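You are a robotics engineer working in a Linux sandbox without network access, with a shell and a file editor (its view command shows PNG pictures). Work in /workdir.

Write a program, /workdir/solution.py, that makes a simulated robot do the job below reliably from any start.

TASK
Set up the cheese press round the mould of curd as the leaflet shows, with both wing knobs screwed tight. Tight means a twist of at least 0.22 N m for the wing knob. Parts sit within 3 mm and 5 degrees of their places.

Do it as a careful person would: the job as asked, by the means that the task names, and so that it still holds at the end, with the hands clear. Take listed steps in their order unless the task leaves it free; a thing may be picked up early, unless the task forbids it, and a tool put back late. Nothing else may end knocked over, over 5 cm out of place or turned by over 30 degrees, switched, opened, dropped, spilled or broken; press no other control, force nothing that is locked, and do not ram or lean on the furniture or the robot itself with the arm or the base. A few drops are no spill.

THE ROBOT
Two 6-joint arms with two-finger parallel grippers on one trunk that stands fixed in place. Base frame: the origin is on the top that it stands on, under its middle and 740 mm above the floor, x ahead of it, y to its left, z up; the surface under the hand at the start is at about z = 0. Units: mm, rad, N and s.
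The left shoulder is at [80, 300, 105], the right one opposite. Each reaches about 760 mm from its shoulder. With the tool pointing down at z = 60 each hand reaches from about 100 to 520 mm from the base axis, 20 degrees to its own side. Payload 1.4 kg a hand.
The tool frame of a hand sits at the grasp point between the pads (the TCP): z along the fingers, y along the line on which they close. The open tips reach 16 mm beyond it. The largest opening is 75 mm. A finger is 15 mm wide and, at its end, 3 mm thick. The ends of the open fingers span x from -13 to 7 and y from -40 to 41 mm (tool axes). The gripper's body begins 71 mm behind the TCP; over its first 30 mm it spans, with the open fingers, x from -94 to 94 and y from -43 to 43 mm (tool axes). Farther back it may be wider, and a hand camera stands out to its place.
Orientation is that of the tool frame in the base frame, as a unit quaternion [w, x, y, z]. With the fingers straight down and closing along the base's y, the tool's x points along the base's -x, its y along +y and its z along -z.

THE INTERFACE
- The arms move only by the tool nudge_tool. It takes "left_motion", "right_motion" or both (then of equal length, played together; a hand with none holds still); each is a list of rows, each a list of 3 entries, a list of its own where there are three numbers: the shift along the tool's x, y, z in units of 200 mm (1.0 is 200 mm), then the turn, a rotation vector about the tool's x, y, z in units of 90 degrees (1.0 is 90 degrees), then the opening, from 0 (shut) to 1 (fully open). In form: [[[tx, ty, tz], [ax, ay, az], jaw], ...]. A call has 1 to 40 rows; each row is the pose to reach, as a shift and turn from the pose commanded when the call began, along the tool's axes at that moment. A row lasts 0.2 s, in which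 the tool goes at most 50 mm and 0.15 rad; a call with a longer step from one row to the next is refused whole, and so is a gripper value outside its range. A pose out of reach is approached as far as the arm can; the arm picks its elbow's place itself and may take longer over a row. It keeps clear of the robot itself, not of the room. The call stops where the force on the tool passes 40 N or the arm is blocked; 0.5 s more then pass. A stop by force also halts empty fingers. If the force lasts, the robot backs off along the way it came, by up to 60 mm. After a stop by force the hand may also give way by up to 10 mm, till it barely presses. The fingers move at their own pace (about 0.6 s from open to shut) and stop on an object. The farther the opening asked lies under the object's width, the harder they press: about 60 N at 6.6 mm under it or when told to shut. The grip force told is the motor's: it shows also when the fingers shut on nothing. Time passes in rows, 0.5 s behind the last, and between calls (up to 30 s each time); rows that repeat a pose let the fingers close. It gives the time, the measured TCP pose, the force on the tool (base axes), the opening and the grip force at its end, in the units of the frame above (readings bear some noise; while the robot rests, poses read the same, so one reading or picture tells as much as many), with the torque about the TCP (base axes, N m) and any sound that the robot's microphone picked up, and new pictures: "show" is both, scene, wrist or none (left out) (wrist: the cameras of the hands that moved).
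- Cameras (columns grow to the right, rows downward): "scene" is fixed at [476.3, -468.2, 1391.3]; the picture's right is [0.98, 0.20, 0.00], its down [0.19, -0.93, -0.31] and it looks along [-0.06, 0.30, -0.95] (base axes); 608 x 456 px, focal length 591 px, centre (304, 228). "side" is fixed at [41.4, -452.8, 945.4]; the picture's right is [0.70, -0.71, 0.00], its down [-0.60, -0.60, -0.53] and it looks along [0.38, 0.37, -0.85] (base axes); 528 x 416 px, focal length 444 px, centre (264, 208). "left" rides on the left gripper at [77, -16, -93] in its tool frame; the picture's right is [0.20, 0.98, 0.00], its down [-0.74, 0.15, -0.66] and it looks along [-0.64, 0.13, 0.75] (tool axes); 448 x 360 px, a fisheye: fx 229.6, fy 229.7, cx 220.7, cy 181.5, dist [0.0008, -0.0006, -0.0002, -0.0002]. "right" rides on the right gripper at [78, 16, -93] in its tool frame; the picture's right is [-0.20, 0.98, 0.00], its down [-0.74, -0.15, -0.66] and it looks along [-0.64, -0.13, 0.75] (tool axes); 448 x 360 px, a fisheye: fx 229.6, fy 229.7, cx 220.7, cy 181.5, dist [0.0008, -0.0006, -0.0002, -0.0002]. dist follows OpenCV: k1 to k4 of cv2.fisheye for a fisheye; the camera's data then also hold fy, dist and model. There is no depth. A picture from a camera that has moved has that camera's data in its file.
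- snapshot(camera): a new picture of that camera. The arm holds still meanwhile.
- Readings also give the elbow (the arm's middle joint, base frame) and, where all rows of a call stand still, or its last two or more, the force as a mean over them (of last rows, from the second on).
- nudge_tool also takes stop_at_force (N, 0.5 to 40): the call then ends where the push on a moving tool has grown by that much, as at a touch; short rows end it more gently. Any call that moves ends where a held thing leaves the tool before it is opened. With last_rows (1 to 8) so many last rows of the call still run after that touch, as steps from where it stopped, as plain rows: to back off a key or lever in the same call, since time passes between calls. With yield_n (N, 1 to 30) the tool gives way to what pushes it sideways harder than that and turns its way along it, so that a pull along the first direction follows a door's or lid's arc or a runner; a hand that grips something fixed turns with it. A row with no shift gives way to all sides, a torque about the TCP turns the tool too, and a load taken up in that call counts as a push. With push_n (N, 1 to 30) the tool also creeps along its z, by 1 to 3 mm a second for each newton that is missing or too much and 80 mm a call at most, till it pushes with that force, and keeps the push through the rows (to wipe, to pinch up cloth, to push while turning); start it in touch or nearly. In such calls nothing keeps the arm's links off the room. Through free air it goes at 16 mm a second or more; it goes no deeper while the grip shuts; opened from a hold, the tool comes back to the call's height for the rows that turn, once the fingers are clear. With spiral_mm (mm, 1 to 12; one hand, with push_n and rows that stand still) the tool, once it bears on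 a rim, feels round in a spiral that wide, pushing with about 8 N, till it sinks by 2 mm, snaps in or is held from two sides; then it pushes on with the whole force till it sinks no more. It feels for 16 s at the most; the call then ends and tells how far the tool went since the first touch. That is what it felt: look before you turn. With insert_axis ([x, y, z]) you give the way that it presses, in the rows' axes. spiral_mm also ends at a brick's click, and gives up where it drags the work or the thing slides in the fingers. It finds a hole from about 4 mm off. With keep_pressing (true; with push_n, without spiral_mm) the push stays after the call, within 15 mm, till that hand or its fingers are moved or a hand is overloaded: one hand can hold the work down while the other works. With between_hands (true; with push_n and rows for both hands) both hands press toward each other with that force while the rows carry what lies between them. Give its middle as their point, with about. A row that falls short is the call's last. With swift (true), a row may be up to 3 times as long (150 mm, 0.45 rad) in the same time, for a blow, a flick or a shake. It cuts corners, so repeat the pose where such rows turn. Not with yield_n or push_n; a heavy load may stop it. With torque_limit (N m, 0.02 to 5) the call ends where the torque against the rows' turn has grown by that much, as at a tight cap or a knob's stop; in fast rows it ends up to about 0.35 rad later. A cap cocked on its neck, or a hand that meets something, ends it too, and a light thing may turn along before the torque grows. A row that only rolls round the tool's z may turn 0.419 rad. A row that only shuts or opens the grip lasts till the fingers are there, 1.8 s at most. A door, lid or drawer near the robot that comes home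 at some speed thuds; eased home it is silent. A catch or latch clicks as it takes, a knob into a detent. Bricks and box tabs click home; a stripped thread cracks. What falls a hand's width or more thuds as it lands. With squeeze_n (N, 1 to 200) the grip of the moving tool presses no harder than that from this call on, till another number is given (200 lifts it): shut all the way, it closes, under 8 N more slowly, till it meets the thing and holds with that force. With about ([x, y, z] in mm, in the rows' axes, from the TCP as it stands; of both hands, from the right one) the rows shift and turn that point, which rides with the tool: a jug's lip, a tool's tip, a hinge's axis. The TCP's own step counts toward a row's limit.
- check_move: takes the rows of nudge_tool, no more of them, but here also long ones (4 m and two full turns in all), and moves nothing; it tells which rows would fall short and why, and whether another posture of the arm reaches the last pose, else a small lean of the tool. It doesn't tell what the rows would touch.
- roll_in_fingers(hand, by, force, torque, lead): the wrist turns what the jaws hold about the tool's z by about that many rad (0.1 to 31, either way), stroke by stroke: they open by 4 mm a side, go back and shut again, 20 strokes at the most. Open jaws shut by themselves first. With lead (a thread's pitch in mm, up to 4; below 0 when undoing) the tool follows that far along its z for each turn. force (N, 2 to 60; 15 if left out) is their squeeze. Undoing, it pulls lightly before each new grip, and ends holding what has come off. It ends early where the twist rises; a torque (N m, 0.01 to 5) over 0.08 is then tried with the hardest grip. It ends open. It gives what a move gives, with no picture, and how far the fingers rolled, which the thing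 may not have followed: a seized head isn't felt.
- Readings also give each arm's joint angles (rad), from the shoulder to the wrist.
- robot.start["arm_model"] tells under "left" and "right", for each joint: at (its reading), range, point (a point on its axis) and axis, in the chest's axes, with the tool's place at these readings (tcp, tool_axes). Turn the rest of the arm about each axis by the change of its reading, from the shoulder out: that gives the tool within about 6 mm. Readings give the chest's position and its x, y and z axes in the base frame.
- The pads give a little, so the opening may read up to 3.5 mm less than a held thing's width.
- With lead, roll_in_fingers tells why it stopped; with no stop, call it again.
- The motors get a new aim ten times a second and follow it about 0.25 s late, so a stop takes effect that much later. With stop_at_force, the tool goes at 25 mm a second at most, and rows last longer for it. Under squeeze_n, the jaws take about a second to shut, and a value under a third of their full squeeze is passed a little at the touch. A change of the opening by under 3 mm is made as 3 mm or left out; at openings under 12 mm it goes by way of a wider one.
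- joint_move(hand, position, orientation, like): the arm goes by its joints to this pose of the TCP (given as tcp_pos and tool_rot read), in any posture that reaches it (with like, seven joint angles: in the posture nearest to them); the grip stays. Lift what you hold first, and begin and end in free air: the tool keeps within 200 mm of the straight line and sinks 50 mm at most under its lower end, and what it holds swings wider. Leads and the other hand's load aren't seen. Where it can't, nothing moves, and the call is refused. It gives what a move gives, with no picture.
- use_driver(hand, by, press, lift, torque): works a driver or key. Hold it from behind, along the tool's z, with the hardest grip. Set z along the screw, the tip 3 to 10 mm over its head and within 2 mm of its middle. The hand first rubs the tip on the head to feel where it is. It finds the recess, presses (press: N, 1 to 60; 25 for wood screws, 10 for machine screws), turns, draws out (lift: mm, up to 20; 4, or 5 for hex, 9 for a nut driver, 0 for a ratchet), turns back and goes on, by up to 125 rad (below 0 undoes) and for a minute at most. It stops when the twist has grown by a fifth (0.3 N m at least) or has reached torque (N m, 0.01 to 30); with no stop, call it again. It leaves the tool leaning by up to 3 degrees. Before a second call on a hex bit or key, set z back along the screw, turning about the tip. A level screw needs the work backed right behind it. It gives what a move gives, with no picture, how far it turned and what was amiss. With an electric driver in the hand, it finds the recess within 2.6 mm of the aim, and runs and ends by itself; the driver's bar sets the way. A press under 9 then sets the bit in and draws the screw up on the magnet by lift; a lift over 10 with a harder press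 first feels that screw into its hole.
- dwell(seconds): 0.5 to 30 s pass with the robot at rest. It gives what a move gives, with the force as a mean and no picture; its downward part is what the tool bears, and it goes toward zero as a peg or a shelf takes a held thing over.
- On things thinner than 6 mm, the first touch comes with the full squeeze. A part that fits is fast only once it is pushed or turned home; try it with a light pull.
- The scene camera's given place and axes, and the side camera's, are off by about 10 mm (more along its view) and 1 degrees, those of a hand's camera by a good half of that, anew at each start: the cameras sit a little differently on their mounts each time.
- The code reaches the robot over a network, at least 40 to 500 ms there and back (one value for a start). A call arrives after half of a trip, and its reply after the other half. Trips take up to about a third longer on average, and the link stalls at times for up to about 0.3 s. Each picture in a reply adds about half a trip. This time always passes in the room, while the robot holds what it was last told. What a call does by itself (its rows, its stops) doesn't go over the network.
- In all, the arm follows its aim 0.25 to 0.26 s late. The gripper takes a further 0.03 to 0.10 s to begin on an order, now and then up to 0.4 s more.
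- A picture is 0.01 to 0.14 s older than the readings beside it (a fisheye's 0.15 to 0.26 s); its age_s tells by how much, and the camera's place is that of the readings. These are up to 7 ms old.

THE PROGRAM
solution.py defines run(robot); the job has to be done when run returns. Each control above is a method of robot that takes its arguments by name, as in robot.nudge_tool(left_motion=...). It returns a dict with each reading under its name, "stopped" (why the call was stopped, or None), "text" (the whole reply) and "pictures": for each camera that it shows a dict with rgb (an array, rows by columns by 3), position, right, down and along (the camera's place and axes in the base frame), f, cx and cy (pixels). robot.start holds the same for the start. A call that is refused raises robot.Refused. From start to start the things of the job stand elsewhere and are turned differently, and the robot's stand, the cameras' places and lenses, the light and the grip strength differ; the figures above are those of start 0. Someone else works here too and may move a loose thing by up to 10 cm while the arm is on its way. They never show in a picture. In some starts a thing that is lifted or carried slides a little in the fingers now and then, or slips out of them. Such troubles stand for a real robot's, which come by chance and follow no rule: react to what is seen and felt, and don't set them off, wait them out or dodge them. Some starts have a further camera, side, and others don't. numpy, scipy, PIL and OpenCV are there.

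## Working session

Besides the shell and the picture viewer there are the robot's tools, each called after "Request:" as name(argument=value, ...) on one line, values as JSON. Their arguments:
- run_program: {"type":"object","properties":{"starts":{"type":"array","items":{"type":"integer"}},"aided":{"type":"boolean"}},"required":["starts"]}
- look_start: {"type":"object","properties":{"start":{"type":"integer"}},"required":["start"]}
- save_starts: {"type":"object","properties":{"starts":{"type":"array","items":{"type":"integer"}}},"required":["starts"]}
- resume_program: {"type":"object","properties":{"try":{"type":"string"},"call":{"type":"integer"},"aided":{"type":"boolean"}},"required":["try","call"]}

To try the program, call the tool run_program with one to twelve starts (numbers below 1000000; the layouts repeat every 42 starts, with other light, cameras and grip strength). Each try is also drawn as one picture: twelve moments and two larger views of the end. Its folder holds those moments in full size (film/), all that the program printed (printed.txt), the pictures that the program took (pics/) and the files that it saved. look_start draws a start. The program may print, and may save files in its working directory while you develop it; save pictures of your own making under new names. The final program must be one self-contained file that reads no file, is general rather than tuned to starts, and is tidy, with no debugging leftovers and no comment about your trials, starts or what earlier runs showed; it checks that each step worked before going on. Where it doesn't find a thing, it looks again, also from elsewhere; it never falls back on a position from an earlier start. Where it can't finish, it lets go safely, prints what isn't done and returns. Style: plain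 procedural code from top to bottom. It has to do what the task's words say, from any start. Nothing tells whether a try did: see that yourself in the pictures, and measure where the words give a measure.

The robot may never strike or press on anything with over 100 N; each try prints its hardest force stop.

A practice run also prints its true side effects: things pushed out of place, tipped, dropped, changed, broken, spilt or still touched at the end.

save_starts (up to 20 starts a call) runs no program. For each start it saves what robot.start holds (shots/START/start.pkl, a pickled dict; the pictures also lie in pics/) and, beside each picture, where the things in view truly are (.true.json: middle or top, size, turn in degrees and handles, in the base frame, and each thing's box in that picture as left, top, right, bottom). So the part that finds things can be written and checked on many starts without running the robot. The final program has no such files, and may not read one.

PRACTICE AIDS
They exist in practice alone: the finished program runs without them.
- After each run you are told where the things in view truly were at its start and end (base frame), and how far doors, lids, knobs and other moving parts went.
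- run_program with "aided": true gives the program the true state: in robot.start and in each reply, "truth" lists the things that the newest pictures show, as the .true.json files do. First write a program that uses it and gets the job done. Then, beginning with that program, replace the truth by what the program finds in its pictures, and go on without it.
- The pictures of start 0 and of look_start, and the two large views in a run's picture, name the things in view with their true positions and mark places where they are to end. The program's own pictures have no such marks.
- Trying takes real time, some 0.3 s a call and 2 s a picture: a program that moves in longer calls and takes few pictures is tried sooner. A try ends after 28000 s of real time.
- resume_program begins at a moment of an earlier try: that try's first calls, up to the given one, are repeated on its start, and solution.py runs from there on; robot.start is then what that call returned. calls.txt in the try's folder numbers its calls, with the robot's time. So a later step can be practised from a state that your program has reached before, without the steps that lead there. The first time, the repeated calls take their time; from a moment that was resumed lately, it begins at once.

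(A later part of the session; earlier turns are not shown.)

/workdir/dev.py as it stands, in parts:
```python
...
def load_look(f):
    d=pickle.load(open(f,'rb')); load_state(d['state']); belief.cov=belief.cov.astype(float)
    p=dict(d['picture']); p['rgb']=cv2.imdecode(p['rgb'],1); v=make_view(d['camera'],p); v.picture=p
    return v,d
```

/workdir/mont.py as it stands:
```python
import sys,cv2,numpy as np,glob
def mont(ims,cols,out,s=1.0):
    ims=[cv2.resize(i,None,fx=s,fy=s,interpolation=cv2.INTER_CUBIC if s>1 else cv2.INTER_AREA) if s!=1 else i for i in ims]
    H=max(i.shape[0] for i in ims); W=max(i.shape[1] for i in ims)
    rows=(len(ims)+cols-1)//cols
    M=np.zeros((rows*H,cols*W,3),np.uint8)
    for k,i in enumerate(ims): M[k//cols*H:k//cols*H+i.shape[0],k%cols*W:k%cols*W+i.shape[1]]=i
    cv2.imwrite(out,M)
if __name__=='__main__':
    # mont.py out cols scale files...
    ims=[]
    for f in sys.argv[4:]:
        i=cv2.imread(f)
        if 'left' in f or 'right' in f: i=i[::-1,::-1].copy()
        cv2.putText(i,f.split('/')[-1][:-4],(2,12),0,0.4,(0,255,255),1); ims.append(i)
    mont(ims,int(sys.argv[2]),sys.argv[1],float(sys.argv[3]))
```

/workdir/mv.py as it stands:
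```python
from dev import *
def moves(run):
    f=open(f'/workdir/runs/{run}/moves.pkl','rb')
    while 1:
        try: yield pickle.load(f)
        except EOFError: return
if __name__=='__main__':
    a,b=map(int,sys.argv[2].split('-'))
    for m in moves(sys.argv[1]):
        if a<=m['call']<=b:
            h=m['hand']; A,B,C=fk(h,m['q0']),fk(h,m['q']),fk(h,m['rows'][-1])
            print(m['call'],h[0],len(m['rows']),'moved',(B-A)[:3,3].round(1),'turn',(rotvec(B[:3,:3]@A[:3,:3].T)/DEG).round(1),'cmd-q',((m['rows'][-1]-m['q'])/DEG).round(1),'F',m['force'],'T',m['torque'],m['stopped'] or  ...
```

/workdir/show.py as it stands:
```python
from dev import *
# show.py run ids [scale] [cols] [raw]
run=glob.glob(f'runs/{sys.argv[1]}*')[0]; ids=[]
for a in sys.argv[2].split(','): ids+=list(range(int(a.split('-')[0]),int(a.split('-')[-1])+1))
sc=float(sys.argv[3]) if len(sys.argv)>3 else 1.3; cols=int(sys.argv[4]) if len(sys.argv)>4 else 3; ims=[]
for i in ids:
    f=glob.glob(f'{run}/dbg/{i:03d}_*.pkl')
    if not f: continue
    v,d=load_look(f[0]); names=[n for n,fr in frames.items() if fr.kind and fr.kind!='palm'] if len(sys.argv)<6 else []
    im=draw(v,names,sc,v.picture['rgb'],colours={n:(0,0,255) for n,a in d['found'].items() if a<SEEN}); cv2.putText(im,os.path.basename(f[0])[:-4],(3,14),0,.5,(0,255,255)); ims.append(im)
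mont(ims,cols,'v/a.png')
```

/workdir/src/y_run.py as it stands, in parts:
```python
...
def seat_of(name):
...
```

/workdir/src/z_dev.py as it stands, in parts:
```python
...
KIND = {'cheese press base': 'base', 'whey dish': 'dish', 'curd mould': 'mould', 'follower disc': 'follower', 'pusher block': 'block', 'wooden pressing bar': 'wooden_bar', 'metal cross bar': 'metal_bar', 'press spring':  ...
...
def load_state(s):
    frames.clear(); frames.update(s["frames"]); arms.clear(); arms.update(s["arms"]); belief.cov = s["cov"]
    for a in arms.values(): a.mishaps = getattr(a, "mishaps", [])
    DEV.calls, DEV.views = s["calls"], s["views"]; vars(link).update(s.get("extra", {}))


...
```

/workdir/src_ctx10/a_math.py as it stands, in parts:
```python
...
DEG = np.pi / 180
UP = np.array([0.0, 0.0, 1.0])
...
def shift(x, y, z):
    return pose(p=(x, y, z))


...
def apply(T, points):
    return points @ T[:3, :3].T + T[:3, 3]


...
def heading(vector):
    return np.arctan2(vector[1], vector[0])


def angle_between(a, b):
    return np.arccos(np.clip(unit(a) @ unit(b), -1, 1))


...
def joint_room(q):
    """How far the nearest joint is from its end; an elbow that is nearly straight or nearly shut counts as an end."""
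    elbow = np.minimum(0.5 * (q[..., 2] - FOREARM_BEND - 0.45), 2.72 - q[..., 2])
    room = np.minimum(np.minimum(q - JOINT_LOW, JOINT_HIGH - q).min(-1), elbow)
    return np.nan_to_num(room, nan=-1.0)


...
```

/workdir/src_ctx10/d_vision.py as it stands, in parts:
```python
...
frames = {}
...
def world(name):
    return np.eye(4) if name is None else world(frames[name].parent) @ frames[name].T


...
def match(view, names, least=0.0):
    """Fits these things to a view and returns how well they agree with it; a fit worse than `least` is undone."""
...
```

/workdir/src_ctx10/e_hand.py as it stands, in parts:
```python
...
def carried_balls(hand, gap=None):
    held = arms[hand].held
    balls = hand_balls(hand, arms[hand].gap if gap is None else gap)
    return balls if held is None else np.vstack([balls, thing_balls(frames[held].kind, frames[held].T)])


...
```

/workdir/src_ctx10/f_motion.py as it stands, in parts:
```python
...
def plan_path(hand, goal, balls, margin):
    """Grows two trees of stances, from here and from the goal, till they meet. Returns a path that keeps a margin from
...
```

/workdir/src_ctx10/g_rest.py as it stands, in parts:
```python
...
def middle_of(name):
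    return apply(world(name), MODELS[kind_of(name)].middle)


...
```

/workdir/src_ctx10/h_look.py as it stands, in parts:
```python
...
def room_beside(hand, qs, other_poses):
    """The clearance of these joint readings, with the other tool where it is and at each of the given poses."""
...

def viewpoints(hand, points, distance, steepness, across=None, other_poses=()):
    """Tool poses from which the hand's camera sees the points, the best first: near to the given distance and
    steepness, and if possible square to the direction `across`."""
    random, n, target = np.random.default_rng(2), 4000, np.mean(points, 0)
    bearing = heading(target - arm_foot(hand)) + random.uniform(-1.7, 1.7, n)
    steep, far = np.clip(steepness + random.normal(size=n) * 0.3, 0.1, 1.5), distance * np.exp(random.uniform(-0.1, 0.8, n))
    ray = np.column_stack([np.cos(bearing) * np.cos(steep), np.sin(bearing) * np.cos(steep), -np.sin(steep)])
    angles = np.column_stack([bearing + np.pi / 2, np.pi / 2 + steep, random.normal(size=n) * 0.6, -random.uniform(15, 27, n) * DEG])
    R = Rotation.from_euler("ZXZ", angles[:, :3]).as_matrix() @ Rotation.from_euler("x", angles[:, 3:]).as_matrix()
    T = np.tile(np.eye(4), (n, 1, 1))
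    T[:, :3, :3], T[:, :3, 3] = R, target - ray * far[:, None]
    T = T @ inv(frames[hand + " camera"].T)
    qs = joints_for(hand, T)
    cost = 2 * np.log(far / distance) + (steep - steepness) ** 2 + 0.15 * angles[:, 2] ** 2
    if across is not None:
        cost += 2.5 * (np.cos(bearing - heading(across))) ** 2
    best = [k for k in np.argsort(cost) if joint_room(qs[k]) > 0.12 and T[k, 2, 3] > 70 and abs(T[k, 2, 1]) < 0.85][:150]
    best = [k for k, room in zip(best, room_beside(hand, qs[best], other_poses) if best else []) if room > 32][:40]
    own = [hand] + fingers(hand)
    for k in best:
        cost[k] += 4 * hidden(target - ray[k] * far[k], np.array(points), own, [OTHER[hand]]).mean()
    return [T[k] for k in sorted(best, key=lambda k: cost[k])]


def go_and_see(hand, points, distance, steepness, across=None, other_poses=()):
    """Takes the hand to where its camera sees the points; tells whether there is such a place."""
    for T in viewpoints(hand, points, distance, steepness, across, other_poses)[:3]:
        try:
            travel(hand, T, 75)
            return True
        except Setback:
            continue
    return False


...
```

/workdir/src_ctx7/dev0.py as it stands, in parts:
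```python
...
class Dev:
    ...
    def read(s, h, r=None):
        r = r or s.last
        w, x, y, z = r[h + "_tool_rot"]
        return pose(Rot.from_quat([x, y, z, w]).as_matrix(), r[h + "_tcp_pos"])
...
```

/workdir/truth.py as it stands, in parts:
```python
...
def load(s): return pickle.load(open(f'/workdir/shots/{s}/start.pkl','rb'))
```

View /workdir/v/a.png

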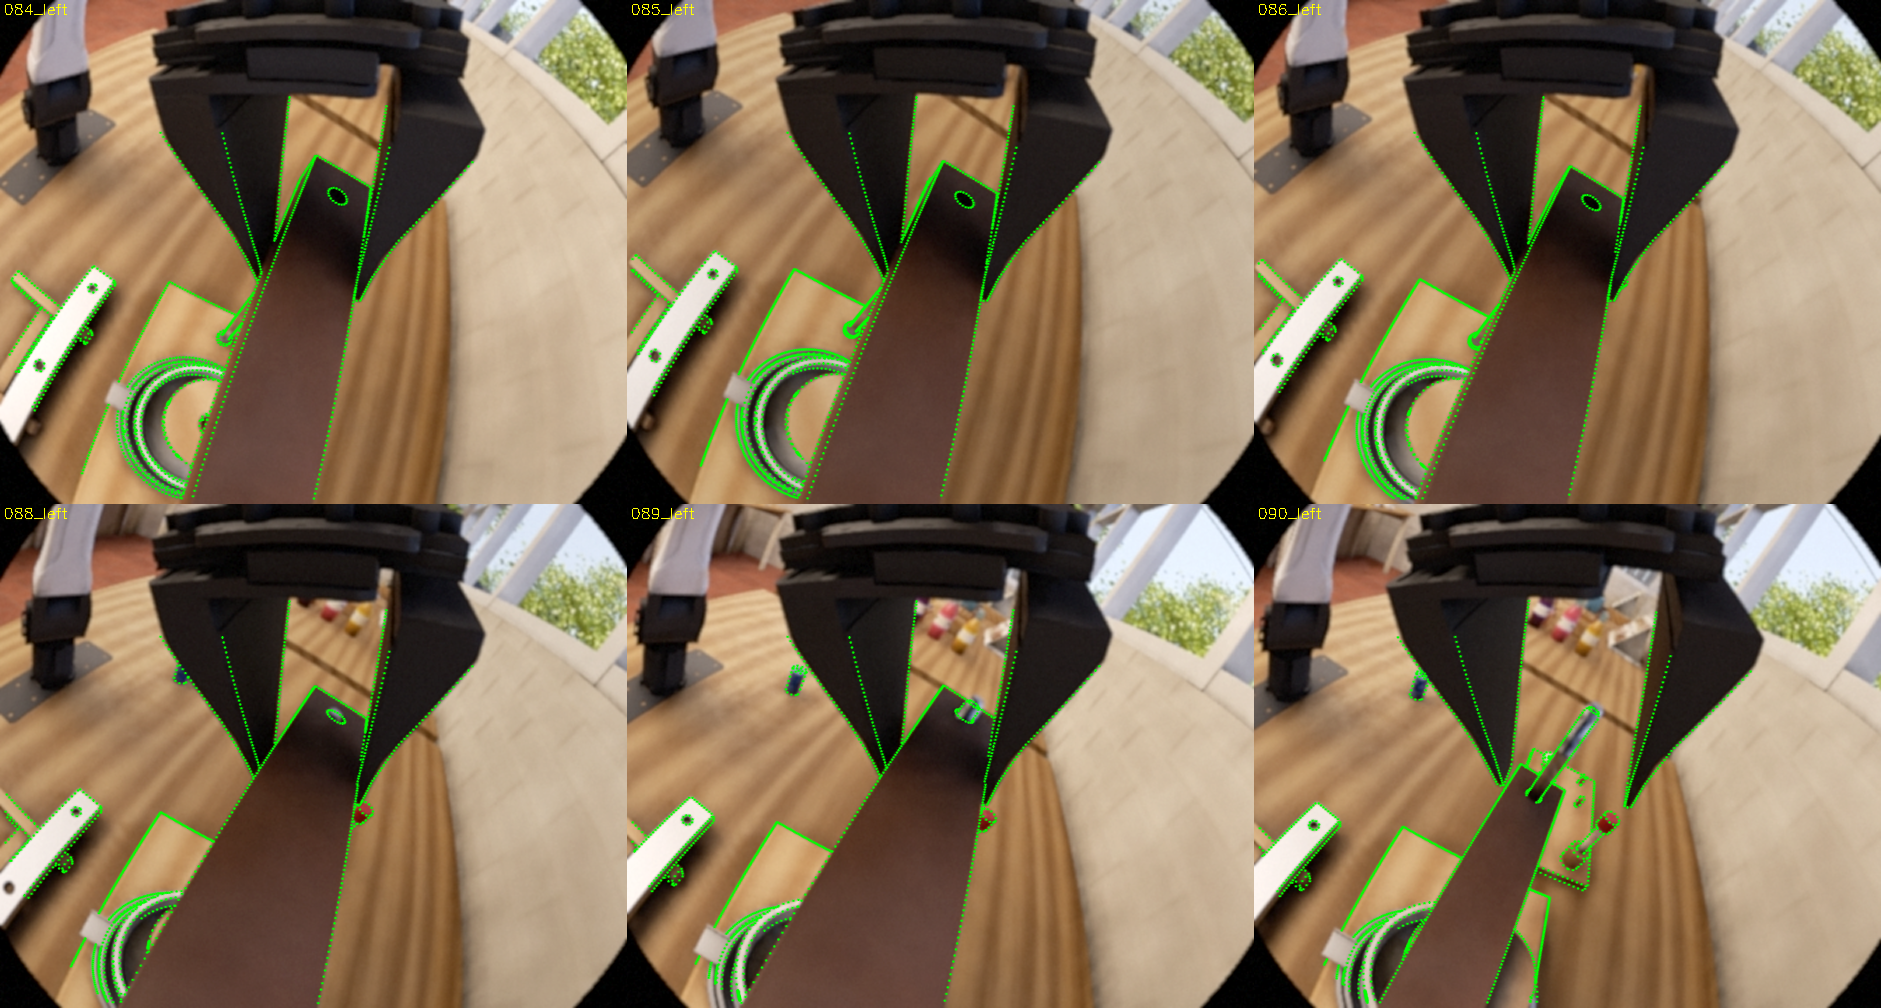

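```bash
cd /workdir; cat > summ.py <<'E'
import sys,glob,re
for run in sorted(glob.glob(f'/workdir/runs/{sys.argv[1]}*'),key=lambda r:int(r.split('start')[-1])):
    out=[];cur=None
    for l in open(run+'/log.txt',errors='replace'):
        m=re.match(r'\[(\d+) (\d+)s\]\s+(.*)',l)
        if not m: continue
        c,t,x=int(m[1]),int(m[2]),m[3]
        if x.startswith('====='):
            if cur: out.append((cur,c,t))
            n=x[6:].split(' checkpoint')[0].replace('fit ','').replace('wooden_bar','W').replace('metal_bar','M').replace('spring ','s').replace('washer ','w').replace('knob ','k').replace('tighten ','T').replace('follower','fol').replace('set_base base','base').replace('turn ','t')
            cur=dict(n=n,c=c,t=t,g=0,r=0,e=0,d=0,b=0,prev='')
        elif cur:
            if x.startswith('closed'): cur['g']+=1
            if x.startswith('sunk'):
                if cur['prev']!='sunk': cur['e']+=1
                else: cur['r']+=1
            if x.startswith('down') and float(x.split()[1])>7: cur['d']+=1
            if x.startswith('SETBACK'): cur['b']+=1
            if not x.startswith(('LAG','rose')): cur['prev']=x.split()[0]
    if cur: out.append((cur,c,t))
    print(run.split('/')[-1][4:],' '.join(f"{k['n']}:{c-k['c']}"+''.join(f"{a}{k[a]}" for a,lim in (('g',1),('e',1),('r',1),('d',0),('b',0)) if k[a]>lim) for k,c,t in out if c>k['c']))
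E
./py summ.py 049
```

```text
start0 base:41 dish:182g4e2r5b2 mould:36 fol:39 block:32 W:40d1 s1:90g3d3b1 s2:29 M:35r2 w1:26 w2:29 k1:37 tk1:554 k2:37 tk2:182 Tk2:119 Tk1:86 pin:40
start1 dish:66e2r4 mould:32 fol:30 block:30 W:53g2 s1:30 s2:29 M:52g2 w1:24 w2:27 k1:35 tk1:167 k2:34 tk2:169 Tk2:147 Tk1:89 pin:51
start2 dish:94g2 mould:42b1 fol:33 block:35 W:30 s1:49g2 s2:31d1 M:790b8
start4 dish:97g3 mould:47b1 fol:34 block:27 W:33 s1:47g2 s2:32 M:31r2 w1:30 w2:25 k1:31 tk1:546 k2:31 tk2:193 Tk2:74 Tk1:114 pin:50
start5 dish:173g4e3r9 mould:33 fol:33 block:31 W:50r4d5 s1:28 s2:34d1 M:152g3e5r20b1 w1:23 w2:26 k1:57g2 tk1:162 k2:121g3b5 tk2:196 Tk2:183 Tk1:473
start7 dish:65e2r4 mould:32 fol:36 block:30 W:56g2 s1:28 s2:32 M:45g2 w1:24 w2:26 k1:236b2 k2:31 tk2:164 Tk2:155 Tk1:56 pin:45
start9 dish:32 mould:30 fol:32 block:32 W:59g2d2 s1:34 s2:35 M:52g2r2 w1:28 w2:365b8
start15 dish:80g2 mould:32 fol:28 block:32 W:59g2r3 s1:28 s2:51g2 M:46g2 w1:26 w2:25 k1:29 tk1:166 k2:35 tk2:170 Tk2:140 Tk1:86 pin:39
start17 base:43 dish:117g3b1 mould:36 fol:31 block:54g2 W:59g2r2d1 s1:45g2 s2:58g2d1 M:30r2 w1:32 w2:25 k1:33 tk1:204 k2:85g2e2r8 tk2:145 Tk2:171 Tk1:78 pin:41
start21 dish:30 mould:47b1 fol:31 block:26 W:54g2d1 s1:28 s2:31 M:49g2 w1:31 w2:27 k1:53g2 tk1:159 k2:34 tk2:173 Tk2:168 Tk1:94 pin:60
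start28 base:46 dish:96g3 mould:40b1 fol:30 block:69g3b1 W:28 s1:34d1 s2:25 M:229g5b4 w1:153e4r16b8
start34 base:45 dish:65g2 mould:30 fol:35 block:52g2 W:466g3e5r16b8
```

```bash
cd /workdir; W=170 ./lg 049_start34 '= fit wooden_bar' | sed -n '1,125p' | cut -c1-170
```

```text
[235 ===== fit wooden_bar checkpoint 235 cpu 40 wall 506 MB 320
[235 plan wooden_bar left cost 6.21 tilt 40 [-20.36 0. 17.76] [[ 0. 0. 1. ]
 119.4 139.01]]
[237 look 66 left 6 {'wooden_bar': 0.73}
[239 look 67 left 6 {'wooden_bar': 0.72}
[242 closed wooden_bar 31.4 [-0.99 0.28 0.07]
[244 look 68 left 4 {'wooden_bar': 0.65}
[246 look 69 left 4 {'wooden_bar': 0.75}
[252 plan wooden_bar right cost 2.15 tilt 90 [47.86 15.16 9.1 ] None
[255 look 70 right 9 {'wooden_bar': 0.88}
[257 look 71 right 8 {'wooden_bar': 0.84}
[260 closed wooden_bar 18.5 [-0.58 -0.79 0.36]
[262 look 72 right 10 {'wooden_bar': 0.74}
[262 place wooden_bar cost 0.96 drop 0
[264 look 73 right 10 {'wooden_bar': 0.77}
[266 look 74 right 10 {'base': 0.71, 'wooden_bar': 0.77}
[269 lined up 3.5 [[-0.5, 0.4, 8.7], [-0.5, 0.3, 7.4]]
[269 belief - truth [ 1. -4. -2.]
[270 look 75 right 10 {'base': 0.71, 'wooden_bar': 0.74}
[273 lined up 1.4 [[-0.7, 0.2, 6.5], [-0.5, -0.6, 6.3]]
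[273 belief - truth [ 3. -7. -1.]
[277 sunk [[0.4, 0, -0.1], [0.5, -0.2, -3.2]] [1.1, 0.1, 0.3]
[278 sunk [[0.1, 0.9, -0.3], [0.2, 0.7, -1.1]] [1, 0.9, 1.3]
[279 sunk [[-0.4, 2.2, 0.2], [-0.2, 1.6, 0.4]] [2.9, 2.9, -0.1]
[280 sunk [[-1.3, 2.4, 1.6], [-0.8, 0.8, -3.3]] [3.1, 1.9, -0.1]
[281 sunk [[0.6, 0.6, 0.2], [0.4, 1.5, -0.9]] [2.8, 2, 0.6]
[284 look 76 right 10 {'base': 0.71, 'wooden_bar': 0.78}
[286 lined up 2.5 [[0.3, 0.3, 6.2], [0.2, 0.5, 5.9]]
[286 belief - truth [ 4. -5. -3.]
[287 look 77 right 10 {'base': 0.72, 'wooden_bar': 0.78}
[290 lined up 1.8 [[-0.3, 1.2, 7.3], [-0.2, 0.8, 6.8]]
[290 belief - truth [ 5. -6. 1.]
[294 sunk [[-0.1, -0.6, 0.3], [-0.2, -0.1, -2]] [0.5, 1, 0.6]
[295 sunk [[-0.5, 2.3, 0.1], [-0.3, 1.5, -1.3]] [3, 2.3, 1.7]
[296 sunk [[-0.9, 0.7, 0.4], [-0.9, 0.7, -0.1]] [3.8, 1.9, 0.9]
[297 sunk [[-0.2, 2.7, 0.7], [0, 2.1, -2]] [3.1, 2.6, 0.3]
[298 sunk [[-1.1, 2.2, 0.3], [-0.6, 0.4, -0.5]] [3.9, 3.3, 1.4]
[301 look 78 right 10 {'base': 0.73, 'wooden_bar': 0.81}
[304 lined up 1.9 [[0.5, 0.4, 6.2], [0.4, 0.8, 6.7]]
[304 belief - truth [ 4. -5. -2.]
[308 sunk [[0.7, -0.3, -1], [0.7, -0.1, -3]] [0.4, -0.2, 0.3]
[309 sunk [[1, 0.7, -1.4], [1.1, 0.3, -3.3]] [1.1, 1.1, 1.1]
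[310 sunk [[-0.6, 0.3, -0.7], [-0.6, -0, -0.8]] [2.7, 3, 0.3]
[311 sunk [[-1, 3, -0.5], [-0.4, 0.8, -2.4]] [2.7, 1.9, 0.6]
[312 sunk [[0.5, 0.8, -0.8], [0.9, -0.5, -1.1]] [3.5, 2, 0.8]
[315 look 79 right 10 {'base': 0.74, 'wooden_bar': 0.82}
[318 lined up 4.6 [[0.6, -1, 6], [0.6, -0.8, 5.8]]
[318 belief - truth [ 3. -5. -4.]
[319 look 80 right 10 {'base': 0.74, 'wooden_bar': 0.83}
[322 lined up 2.7 [[0.2, -0.3, 6.6], [0.2, -0.2, 6.4]]
[322 belief - truth [ 3. -5. 1.]
[323 look 81 right 10 {'base': 0.74, 'wooden_bar': 0.82}
[323 lined up 0.3 [[0, -0.3, 6.5], [-0, -0.1, 6.5]]
[323 belief - truth [ 5. -6. 1.]
[327 sunk [[0.9, -0.8, -0.3], [0.8, -0.1, -3.9]] [1.4, 0.4, 0.9]
[328 sunk [[1, -0.2, -0.5], [0.8, 0.3, -1.2]] [2.3, 1.2, 0.9]
[329 sunk [[1.1, -1.4, 0.4], [0.8, -0.3, -0.6]] [3, 1.9, -0.4]
[330 sunk [[-0.4, 0.9, 0.2], [-0.3, 0.4, -2]] [4.6, 3.8, 0.9]
[331 sunk [[-0.6, 0.2, 0.2], [-0.5, -0.2, -0.3]] [3.6, 2.6, 0.1]
[332 SETBACK the wooden_bar doesn't go in 
[333 look 82 scene 10 {'base': 0.61, 'wooden_bar': 0.22}
[334 look 83 side 10 {'base': 0.66}
[336 look 84 right 10 {'wooden_bar': 0.8}
[338 look 85 right 9 {'wooden_bar': 0.7}
[348 look 86 left 4 {'wooden_bar': 0.73}
[348 placed wooden_bar seen [0.73] [ 4.01 5.78 142.45] high 1 lean 0.1
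[348 plan wooden_bar left cost 3.49 tilt 70 [-69.77 0. 12.9 ] None
[350 look 87 left 5 {'wooden_bar': 0.69}
[352 look 88 left 6 {'wooden_bar': 0.73}
[357 closed wooden_bar 31.4 [-0.12 -0.34 -0.01]
[359 look 89 left 4 {'wooden_bar': 0.79}
[359 place wooden_bar cost 0.79 drop 0
[361 look 90 left 3 {'wooden_bar': 0.69}
[363 look 91 left 3 {'base': 0.77, 'wooden_bar': 0.68}
[364 lined up 1 [[-0.2, -0.3, 5.2], [-0.2, -0.3, 5]]
[364 belief - truth [ 2. 1. -2.]
[367 sunk [[0.3, -0.3, -6.6], [0.3, -0.1, -5.7]] [0.8, -1.3, 0.6]
[368 down 2.3 lean 0.2 [-1.3, -1.2, 0.3]
[369 down 3.1 lean 0.4 [0.1, 0.3, 0]
[370 down -0.6 lean 0.1 [-0.2, -0.3, -0.2]
[371 down 1.3 lean 0 [-1.3, 0, 0.1]
[372 down 2.1 lean 0.1 [0.1, 0.2, 0.4]
[373 down 1.1 lean 0.1 [0.3, -0.1, 0.3]
[374 seated [ 0.02 0.59 -0.94] [-0.5, 0.2, -0.1]
[378 look 92 left 8 {'wooden_bar': 0.8}
[378 placed wooden_bar seen [0.8] [ -0.01 -0.24 155.1 ] high 13.6 lean 6.5
[378 misfit 0 13.6 6.5 0
[380 look 93 left 6 {'wooden_bar': 0.18}
[380 placed wooden_bar seen [0.18] [ 0.03 0.01 155.16] high 13.6 lean 6.4
[380 SETBACK the wooden_bar isn't seen in its seat 
[381 look 94 scene 9 {'base': 0.6}
[382 look 95 side 9 {'base': 0.63}
[383 look 96 scene 9 {}
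[383 search scene unsure [] missing ['wooden_bar']
[384 look 98 side 9 {}
[384 search side unsure [] missing ['wooden_bar']
[385 look 100 left 5 {}
[385 search left unsure [] missing ['wooden_bar']
[386 search right unsure [] missing ['wooden_bar']
[388 look 104 scene 9 {}
[388 search scene unsure [] missing ['wooden_bar']
[389 look 106 side 9 {}
[389 search side unsure [] missing ['wooden_bar']
[391 look 108 left 5 {}
[391 search left unsure [] missing ['wooden_bar']
[393 look 110 left 9 {}
[393 search left unsure [] missing ['wooden_bar']
[396 look 112 right 1 {}
[396 search right unsure [] missing ['wooden_bar']
[399 look 114 left 9 {}
[399 search left unsure [] missing ['wooden_bar']
[402 search right unsure [] missing ['wooden_bar']
[406 look 118 left 3 {}
[406 search left unsure [] missing ['wooden_bar']
[409 look 120 left 9 {'block': 0.17}
[409 search left unsure [] missing ['wooden_bar']
[412 look 122 right 2 {}
[412 search right unsure [] missing ['wooden_bar']
[415 look 124 left 7 {}
[415 search left unsure [] missing ['wooden_bar']
[418 search right unsure [] missing ['wooden_bar']
[421 look 128 left 5 {'block': 0.15}
[421 search left unsure [] missing ['wooden_bar']
[423 look 130 left 9 {}
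[423 search left unsure [] missing ['wooden_bar']
```

```bash
cd /workdir; ./py show.py 049_start34 74,78,81,91,92,93 1.4 3; ./py - <<'E'
import pickle,glob
for i in (91,92,93,94):
    d=pickle.load(open(glob.glob(f'/workdir/runs/049_start34/dbg/{i:03d}_*')[0],'rb')) if 0 else None
E
cat > tr.py <<'E'
from dev import *
run=glob.glob(f'runs/{sys.argv[1]}')[0]; a,b=map(int,sys.argv[2].split('-'))
for i in range(a,b+1):
    f=glob.glob(f'{run}/dbg/{i:03d}_*.pkl')
    if not f: continue
    d=pickle.load(open(f[0],'rb')); load_state(d['state'])
    print(i,d['camera'],d['state']['calls'],[(KIND[t['name']],t['centre'],t['foot_top_z'],t['yaw'],t['tilt']) for t in d['truth'] if KIND[t['name']] in sys.argv[3:]], [(n,middle_of(n).round().tolist(),round(heading(world(n)[:3,0])/DEG),round(angle_between(world(n)[:3,2],UP)/DEG)) for n in frames if frames[n].kind in sys.argv[3:]])
E
./py tr.py 049_start34 90-95 wooden_bar
```

```text
90 left camera 361 [('wooden_bar', [569.0, 118.0, 248.0], [238.0, 258.0], 14.0, 0)] [('wooden_bar', [557.0, 116.0, 247.0], 15, 0)]
91 left camera 363 [('wooden_bar', [569.0, 117.0, 239.0], [228.0, 249.0], 15.0, 0)] [('wooden_bar', [558.0, 117.0, 237.0], 15, 0)]
92 left camera 378 [('wooden_bar', [570.0, 119.0, 150.0], [141.0, 160.0], 15.0, 0)] [('wooden_bar', [557.0, 118.0, 163.0], 15, 6)]
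93 left camera 380 [('wooden_bar', [570.0, 119.0, 150.0], [141.0, 160.0], 15.0, 0)] [('wooden_bar', [557.0, 118.0, 163.0], 16, 6)]
94 scene camera 381 [('wooden_bar', [570.0, 119.0, 150.0], [141.0, 160.0], 15.0, 0)] []
95 side camera 382 [('wooden_bar', [570.0, 119.0, 150.0], [141.0, 160.0], 15.0, 0)] []
```

View /workdir/v/a.png

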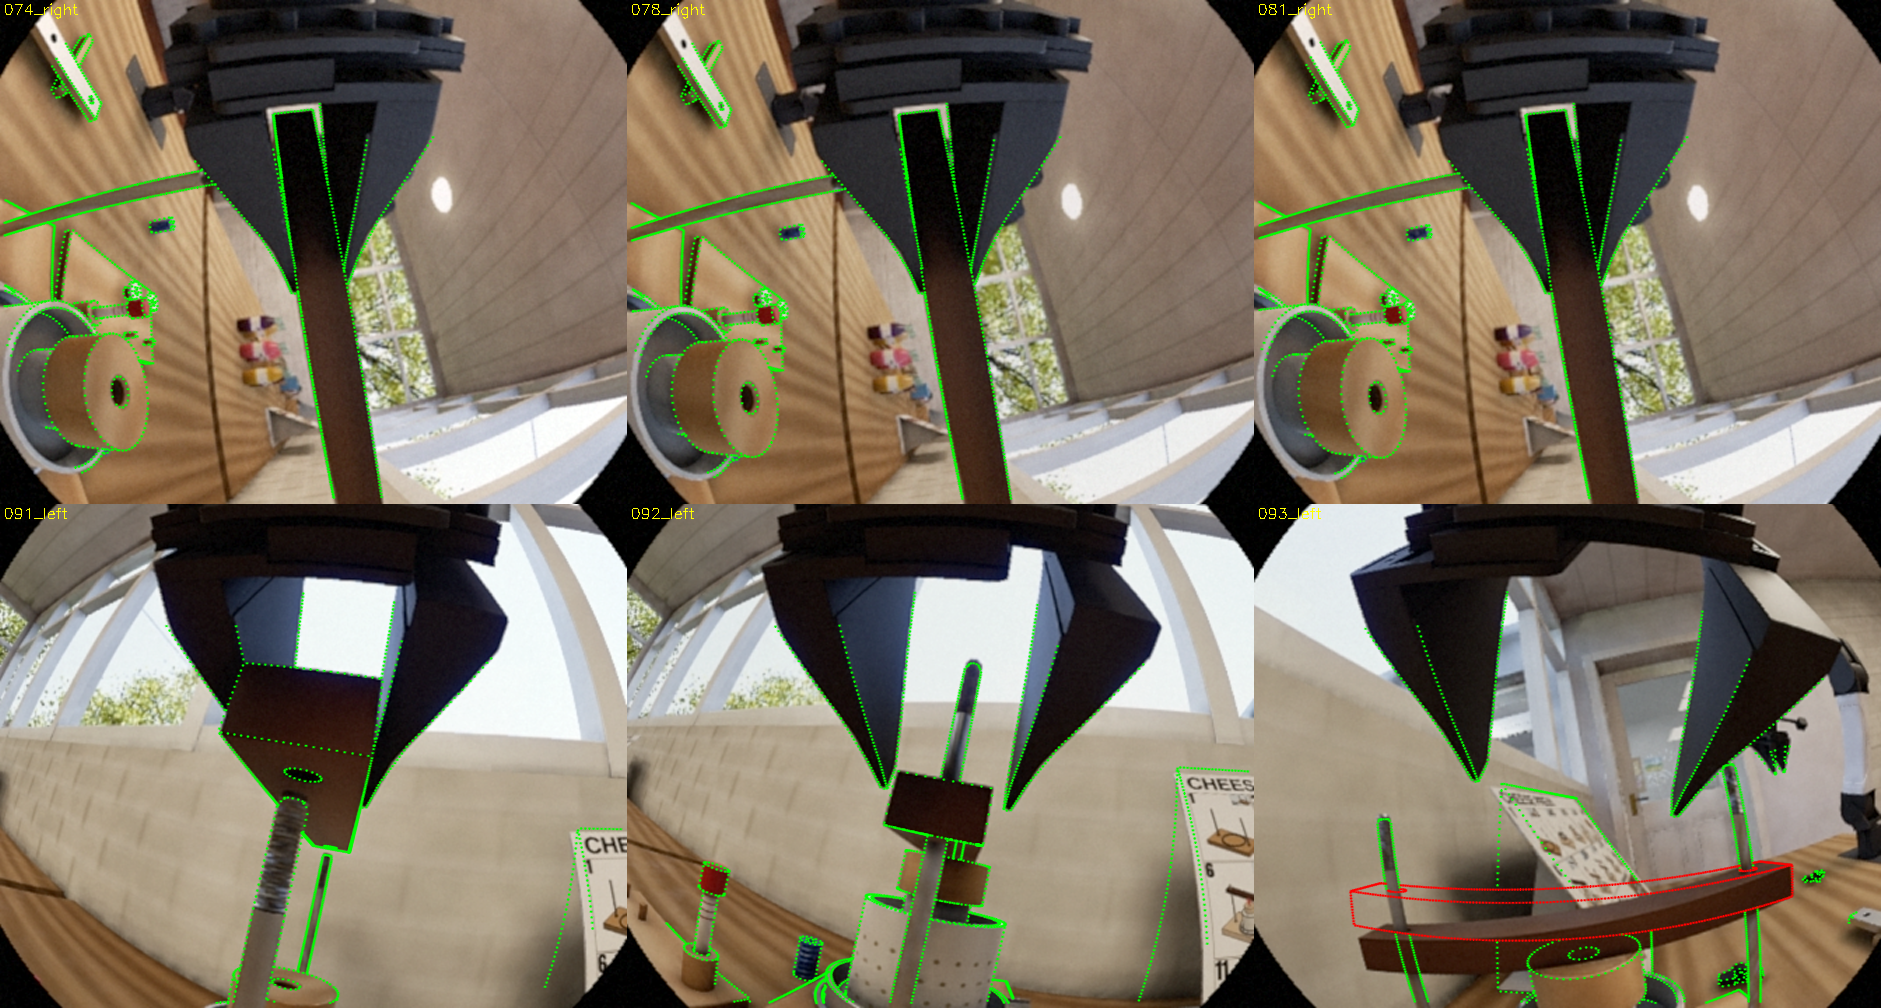

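```bash
cd /workdir; cat > t50.py <<'E'
from dev import *
v,d=load_look(glob.glob('runs/049_start34/dbg/075_*')[0])
name='wooden_bar'; seat=seat_of(name); hand='right'
T=world(hand); mouths=apply(world('base'),np.array([[-95,0,222.],[95,0,222]]))
print(T, mouths, world('left'))
targets=[m+[x,y,6] for m in mouths for x,y in ((-16,0),(16,0),(0,-16),(0,16))]
across=mouths.mean(0)-world(hand+' camera')[:3,3]
t=time.time(); vs=viewpoints('left',targets,200,0.5,across,[T,shift(0,0,-80)@T]); print(len(vs),time.time()-t)
for V in vs[:5]:
    C=V@frames['left camera'].T
    for m in (24,14,9,5):
        p=plan_path('left',V,carried_balls('left'),m)
        if p is not None: break
    print(C[:3,3].round(),C[:3,2].round(2),None if p is None else (m,len(p)))
E
./py t50.py; grep -a "^\[28[1-4]\|^\[29[89]\|^\[30[01]" runs/049_start34/log.txt | cut -c1-150; ./py mv.py 049_start34 281-284 | cut -c1-150
```

```text
[[  0.98   0.03   0.2  515.26]
 [ -0.19  -0.03   0.98  93.96]
 [  0.04  -1.    -0.03 238.18]
 [  0.     0.     0.     1.  ]] [[466.7   93.93 220.83]
 [650.1  143.56 220.18]] [[ -0.39  -0.91   0.14 154.19]
 [ -0.86   0.41   0.3  506.62]
 [ -0.33  -0.    -0.94 236.76]
 [  0.     0.     0.     1.  ]]
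0 0.08205509185791016
[281 474s] sunk [[0.6, 0.6, 0.2], [0.4, 1.5, -0.9]] [2.8, 2.0, 0.6]
[284 477s] look 76 right 10 {'base': 0.71, 'wooden_bar': 0.78}
[298 508s] sunk [[-1.1, 2.2, 0.3], [-0.6, 0.4, -0.5]] [3.9, 3.3, 1.4]
[301 510s] look 78 right 10 {'base': 0.73, 'wooden_bar': 0.81}
281 r 20 moved [ 1.2 -0.1  1.3] turn [ 0.6  1.3 -0.7] cmd-q [-0.1 -1.   1.5  1.8  0.2  1. ] F [2.8, 2.0, 0.6] T [0.04, -0.15, 0.02] 
282 r 5 moved [ 1.2 -1.   9.7] turn [-0.3  0.4  0.3] cmd-q [-0.3 -2.7 -1.5  0.5 -0.7 -0.8] F [-0.5, 0.8, -2.4] T [0.0, 0.02, -0.01] 
283 r 1 moved [-3.   0.3  3.5] turn [ 0.2 -0.1  0.1] cmd-q [ 0.1 -2.1  0.7 -1.9  0.3 -0.8] F [2.9, 0.1, -0.3] T [-0.05, 0.08, 0.0] 
```

```bash
cd /workdir; cat >> t50.py <<'E'
import inspect
src=open('src/h_look.py').read(); i=src.index('def viewpoints'); j=src.index('def go_and_see')
s=src[i:j].replace("    best = [k for k, room in zip(best, room_beside","    print(len(best), (joint_room(qs)>0.12).sum(), np.sort(room_beside(hand, qs[best], other_poses))[::-10].round(), np.sort(room_beside(hand, qs[best], ()))[::-10].round(), cost[best][::20], far[best][::20])\n    best = [k for k, room in zip(best, room_beside")
exec(s); viewpoints('left',targets,200,0.5,across,[T,shift(0,0,-80)@T])
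E
./py t50.py | tail -4
```

```text
 [ -0.33  -0.    -0.94 236.76]
 [  0.     0.     0.     1.  ]]
0 0.07361388206481934
150 567 [ 27.   3. -12. -17. -23. -30. -34. -38. -41. -45. -49. -53. -56. -62. -68.] [ 27.   3. -12. -17. -23. -30. -34. -38. -41. -45. -49. -53. -56. -62. -68.] [-0.12  0.16  0.32  0.47  0.6   0.71  0.83  0.89] [183.42 197.5  181.21 198.68 190.87 279.3  253.48 247.64]
```

```bash
cd /workdir; W=170 ./lg 049_start2 '= fit metal_bar' | grep -v "look" | sed -n '1,50p' | cut -c1-190; ./py mv.py 049_start2 326-345 | cut -c1-200
```

```text
[322 ===== fit metal_bar checkpoint 322 cpu 48 wall 642 MB 320
[322 plan metal_bar right cost 4.77 tilt 46 [-44.84 0. 9.16] None
[332 closed metal_bar 27.6 [-0.3 -0.99 0.46]
[334 place metal_bar cost 4.36 drop 0
[335 LAG [ 12.43 40.67 -73.4 22.2 58.81 67.54] clock: 483.1 left_tcp_pos: [154.6, 509.1, 236.8] left_tool_rot: [0.141, -0.523, 0.836, 0.081] left_contact_force: [1.8, 0.7
[335 SETBACK stopped in row 5 (right hand): the held thing left the tool; the commanded pose is now the measured one 
[341 search scene unsure ['metal_bar'] missing []
[342 search side unsure [] missing []
[343 search left unsure [] missing []
[344 search right unsure [] missing []
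[346 search scene unsure [] missing []
[347 search side unsure [] missing []
[347 shove metal_bar right 4.6 11.9 [0. 1. 0.] [[ 0. 0. -1. ]
 335.96 -212.54 20.1 ]]
[359 search scene unsure ['metal_bar'] missing []
[360 search side unsure [] missing []
[361 search left unsure [] missing []
[362 search right unsure [] missing []
[363 search scene unsure [] missing []
[364 search side unsure [] missing []
[364 shove metal_bar left 4.2 10.6 [-0. -1. 0.] [[ 0. -0.34 -0.94]
 91.2 19.19]]
[377 search scene unsure ['metal_bar'] missing []
[378 search side unsure [] missing []
[379 search left unsure [] missing []
[380 search right unsure [] missing []
[381 search scene unsure [] missing []
[382 search side unsure [] missing []
[382 shove metal_bar right 4.3 12.3 [0. 1. 0.] [[ 0. 0. -1. ]
 335.96 -216.01 20.1 ]]
[392 search scene unsure ['metal_bar'] missing []
[393 search side unsure [] missing []
[394 search left unsure [] missing []
[395 search right unsure [] missing []
[396 search scene unsure [] missing []
[397 search side unsure [] missing []
[397 shove metal_bar left 4.4 11.3 [-0. -1. 0.] [[ 0. -0.34 -0.94]
 89.25 19.19]]
[411 search scene unsure ['metal_bar'] missing []
[412 search side unsure [] missing []
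[413 search left unsure [] missing []
[414 search right unsure [] missing []
[415 search scene unsure [] missing []
[416 search side unsure [] missing []
[416 shove metal_bar right 4.2 11.5 [0. 1. 0.] [[ 0. 0. -1. ]
 334.93 -217.06 20.1 ]]
[428 search scene unsure ['metal_bar'] missing []
[429 search side unsure [] missing []
[430 search left unsure [] missing []
[431 search right unsure [] missing []
326 r 6 moved [ -3.5  41.5 -63.6] turn [0.4 0.3 0.5] cmd-q [ 0.2  0.4  1.2 -1.6  0.8  0.9] F [0.3, 0.1, 0.7] T [0.02, 0.05, 0.01] 
328 r 4 moved [ -1.6  12.8 -13.6] turn [ 0.3 -0.1 -0.5] cmd-q [ 0.3  0.5  0.6 -1.2  0.8  0.6] F [0.4, 0.1, 0.5] T [0.05, 0.0, 0.09] 
329 r 2 moved [5.3 0.7 5. ] turn [ 0.3 -0.9 -0.1] cmd-q [ 0.  -1.2 -0.8  0.7  0.1 -0.9] F [-0.9, 0.7, -1.5] T [0.0, -0.03, -0.05] 
330 r 2 moved [-4.7 -0.6 -3. ] turn [-0.3  0.7  0.1] cmd-q [ 0.2 -0.4  0.9 -0.9  0.3 -0.3] F [1.3, -0.5, 0.2] T [0.02, 0.02, -0.04] 
331 r 4 moved [ 2.1  9.2 -7.1] turn [ 0.1 -0.5  0. ] cmd-q [ 0.3  0.6  1.1 -1.3  0.7  0.7] F [1.1, -0.5, 1.7] T [0.01, 0.02, 0.0] 
332 r 2 moved [ 0.4  0.4 -0.5] turn [ 0.  -0.1 -0.2] cmd-q [ 0.2  0.6  1.  -0.8  0.6  0.3] F [0.3, -1.6, 3.7] T [-0.08, 0.07, 0.05] 
333 r 6 moved [ 1.3 -0.2 31.2] turn [ 0.2 -0.3 -0.1] cmd-q [ 0.1 -1.7 -1.2  0.3 -1.2  0.1] F [-0.5, 0.5, -2.6] T [-0.03, -0.01, -0.03] 
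335 r 22 moved [29.6 32.5 96.7] turn [  3.3  -4.  -11.8] cmd-q [ 12.4  40.7 -73.4  22.2  58.8  67.5] F [0.8, -0.3, -1.4] T [0.01, 0.0, 0.04] stopped in row 5 (right hand): the held thing left the tool
338 r 2 moved [ 0.3 -1.5 -0.9] turn [-0.2  0.4 -0.9] cmd-q [ 0.1  0.1 -0.1  0.1 -0.5 -0.8] F [0.2, 0.3, 0.1] T [-0.03, 0.01, -0.03] 
339 r 2 moved [ 0.4 -0.3  0. ] turn [-0.1 -0.2  0.2] cmd-q [ 0.1  0.  -0.  -0.1 -0.5 -0.4] F [0.8, 0.4, -0.8] T [-0.02, -0.02, -0.05] 
340 r 5 moved [ -7.  -33.1  31.3] turn [ 0.2 -0.3  0.2] cmd-q [-0.4 -1.  -0.9  0.9 -0.8 -0.7] F [0.5, 0.6, -1.6] T [0.02, 0.01, -0.04] 
345 r 39 moved [-168.7 -379.4   58.3] turn [   0.7   39.  -144. ] cmd-q [-0.5  0.6 -1.2  0.7  0.2  0.5] F [-0.9, 0.6, -2.5] T [-0.01, -0.01, 0.0] 
```

```bash
cd /workdir; W=170 ./lg 049_start28 '= fit metal_bar' | grep -v "look\|search\|sunk\|belief" | sed -n '1,90p' | cut -c1-170
```

```text
[376 ===== fit metal_bar checkpoint 376 cpu 61 wall 834 MB 320
[376 plan metal_bar left cost 18.66 tilt 30 [-56.88 0. 17.44] [[ 0. 0. 1. ]
 179.13 158.22]]
[385 closed metal_bar 27.6 [ 0.01 -0.15 -0.34]
[387 SETBACK the left arm finds no free way 
[406 plan metal_bar left cost 12.68 tilt 30 [39.12 0. 17.44] [[ 0. 0. 1. ]
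 190.92 158.67]]
[415 closed metal_bar 27.6 [ 0.61 -1.33 -1.85]
[424 plan metal_bar left cost 2.56 tilt 52 [-45.23 0. 8.21] None
[424 SETBACK the left arm finds no free way 
[433 plan metal_bar left cost 2.58 tilt 52 [-45.23 0. 8.21] None
[440 closed metal_bar 27.6 [0.47 0.52 0.43]
[441 SETBACK stopped in row 6 (left hand): the held thing left the tool; the commanded pose is now the measured one 
[498 SETBACK the metal_bar isn't found 
[551 plan metal_bar left cost 9.82 tilt 28 [40.8 0. 15.18] [[ 0. 0. 1. ]
 177.9 159.04]]
[558 closed metal_bar 27.6 [-0.93 -0.1 0.54]
[568 plan metal_bar right cost 2.48 tilt 90 [57.75 13.35 4.75] None
[578 closed metal_bar 9.6 [-0.57 -1.93 -0.87]
[580 place metal_bar cost 1.11 drop 0
[587 lined up 4.3 [[1.1, -1.5, 5.3], [0.8, -0.7, 5.8]]
[591 lined up 3 [[1, -1, 4.7], [0.8, -0.7, 5.2]]
[595 lined up 1.3 [[1.3, -0.9, 4.6], [1.2, -0.6, 5.5]]
[601 seated [ 2.4 -1.9 -0.54] [3.9, 5.1, 0.7]
[605 placed metal_bar seen [0.73] [ -0.56 -0.59 197.85] high -0.7 lean 1.7
[605 misfit 0 -0.7 1.7 0
[605 misfit 0 -0.7 1.7 0
[605 truth base [479, 194, 112] [0, 224] 20 0
[605 truth metal_bar [478, 193, 203] [198, 208] 20 0
[605 mine [478.1 190.85 197.2 ] -160 base [478.34 191.25 -1.31] 20.5
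[605 ===== fit washer 1 checkpoint 605 cpu 131 wall 1462 MB 320
[605 plan washer 1 left cost 2.24 tilt 50 [-10.16 0. 8.08] None
[609 SETBACK the washer 1 isn't where it was 
[618 plan washer 1 left cost 2.08 tilt 50 [-10.16 0. 8.08] None
[627 closed washer 1 24.5 [ 2.06 -0.44 1.11]
[629 place washer 1 cost 6.84 drop 12
[636 lined up 1.6 [[-0.3, 0.1, 10.2]]
[652 lined up 3.1 [[-0.5, -0.3, 6.8]]
[657 lined up 0.7 [[0.4, -0.6, 7.5]]
[672 lined up 2.1 [[0.7, -1, 6]]
[687 lined up 3 [[-0.2, 0.7, 6.4]]
[692 lined up 1.3 [[0.1, 0.4, 6.3]]
[701 SETBACK the washer 1 doesn't go in 
[706 SETBACK stopped in row 33 (left hand): the held thing left the tool; the commanded pose is now the measured one 
[720 plan washer 1 left cost inf tilt 0 [-2.1 0. 13.8] None
[720 SETBACK there is no way to take the washer 1 
[730 plan washer 1 left cost inf tilt 0 [-2.1 0. 13.8] None
[730 SETBACK there is no way to take the washer 1 
[739 plan washer 1 left cost inf tilt 0 [-2.1 0. 13.8] None
[739 SETBACK there is no way to take the washer 1 
[749 plan washer 1 left cost inf tilt 0 [-2.1 0. 13.8] None
[749 SETBACK there is no way to take the washer 1 
[758 plan washer 1 left cost inf tilt 0 [-2.1 0. 13.8] None
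[758 SETBACK there is no way to take the washer 1 
```

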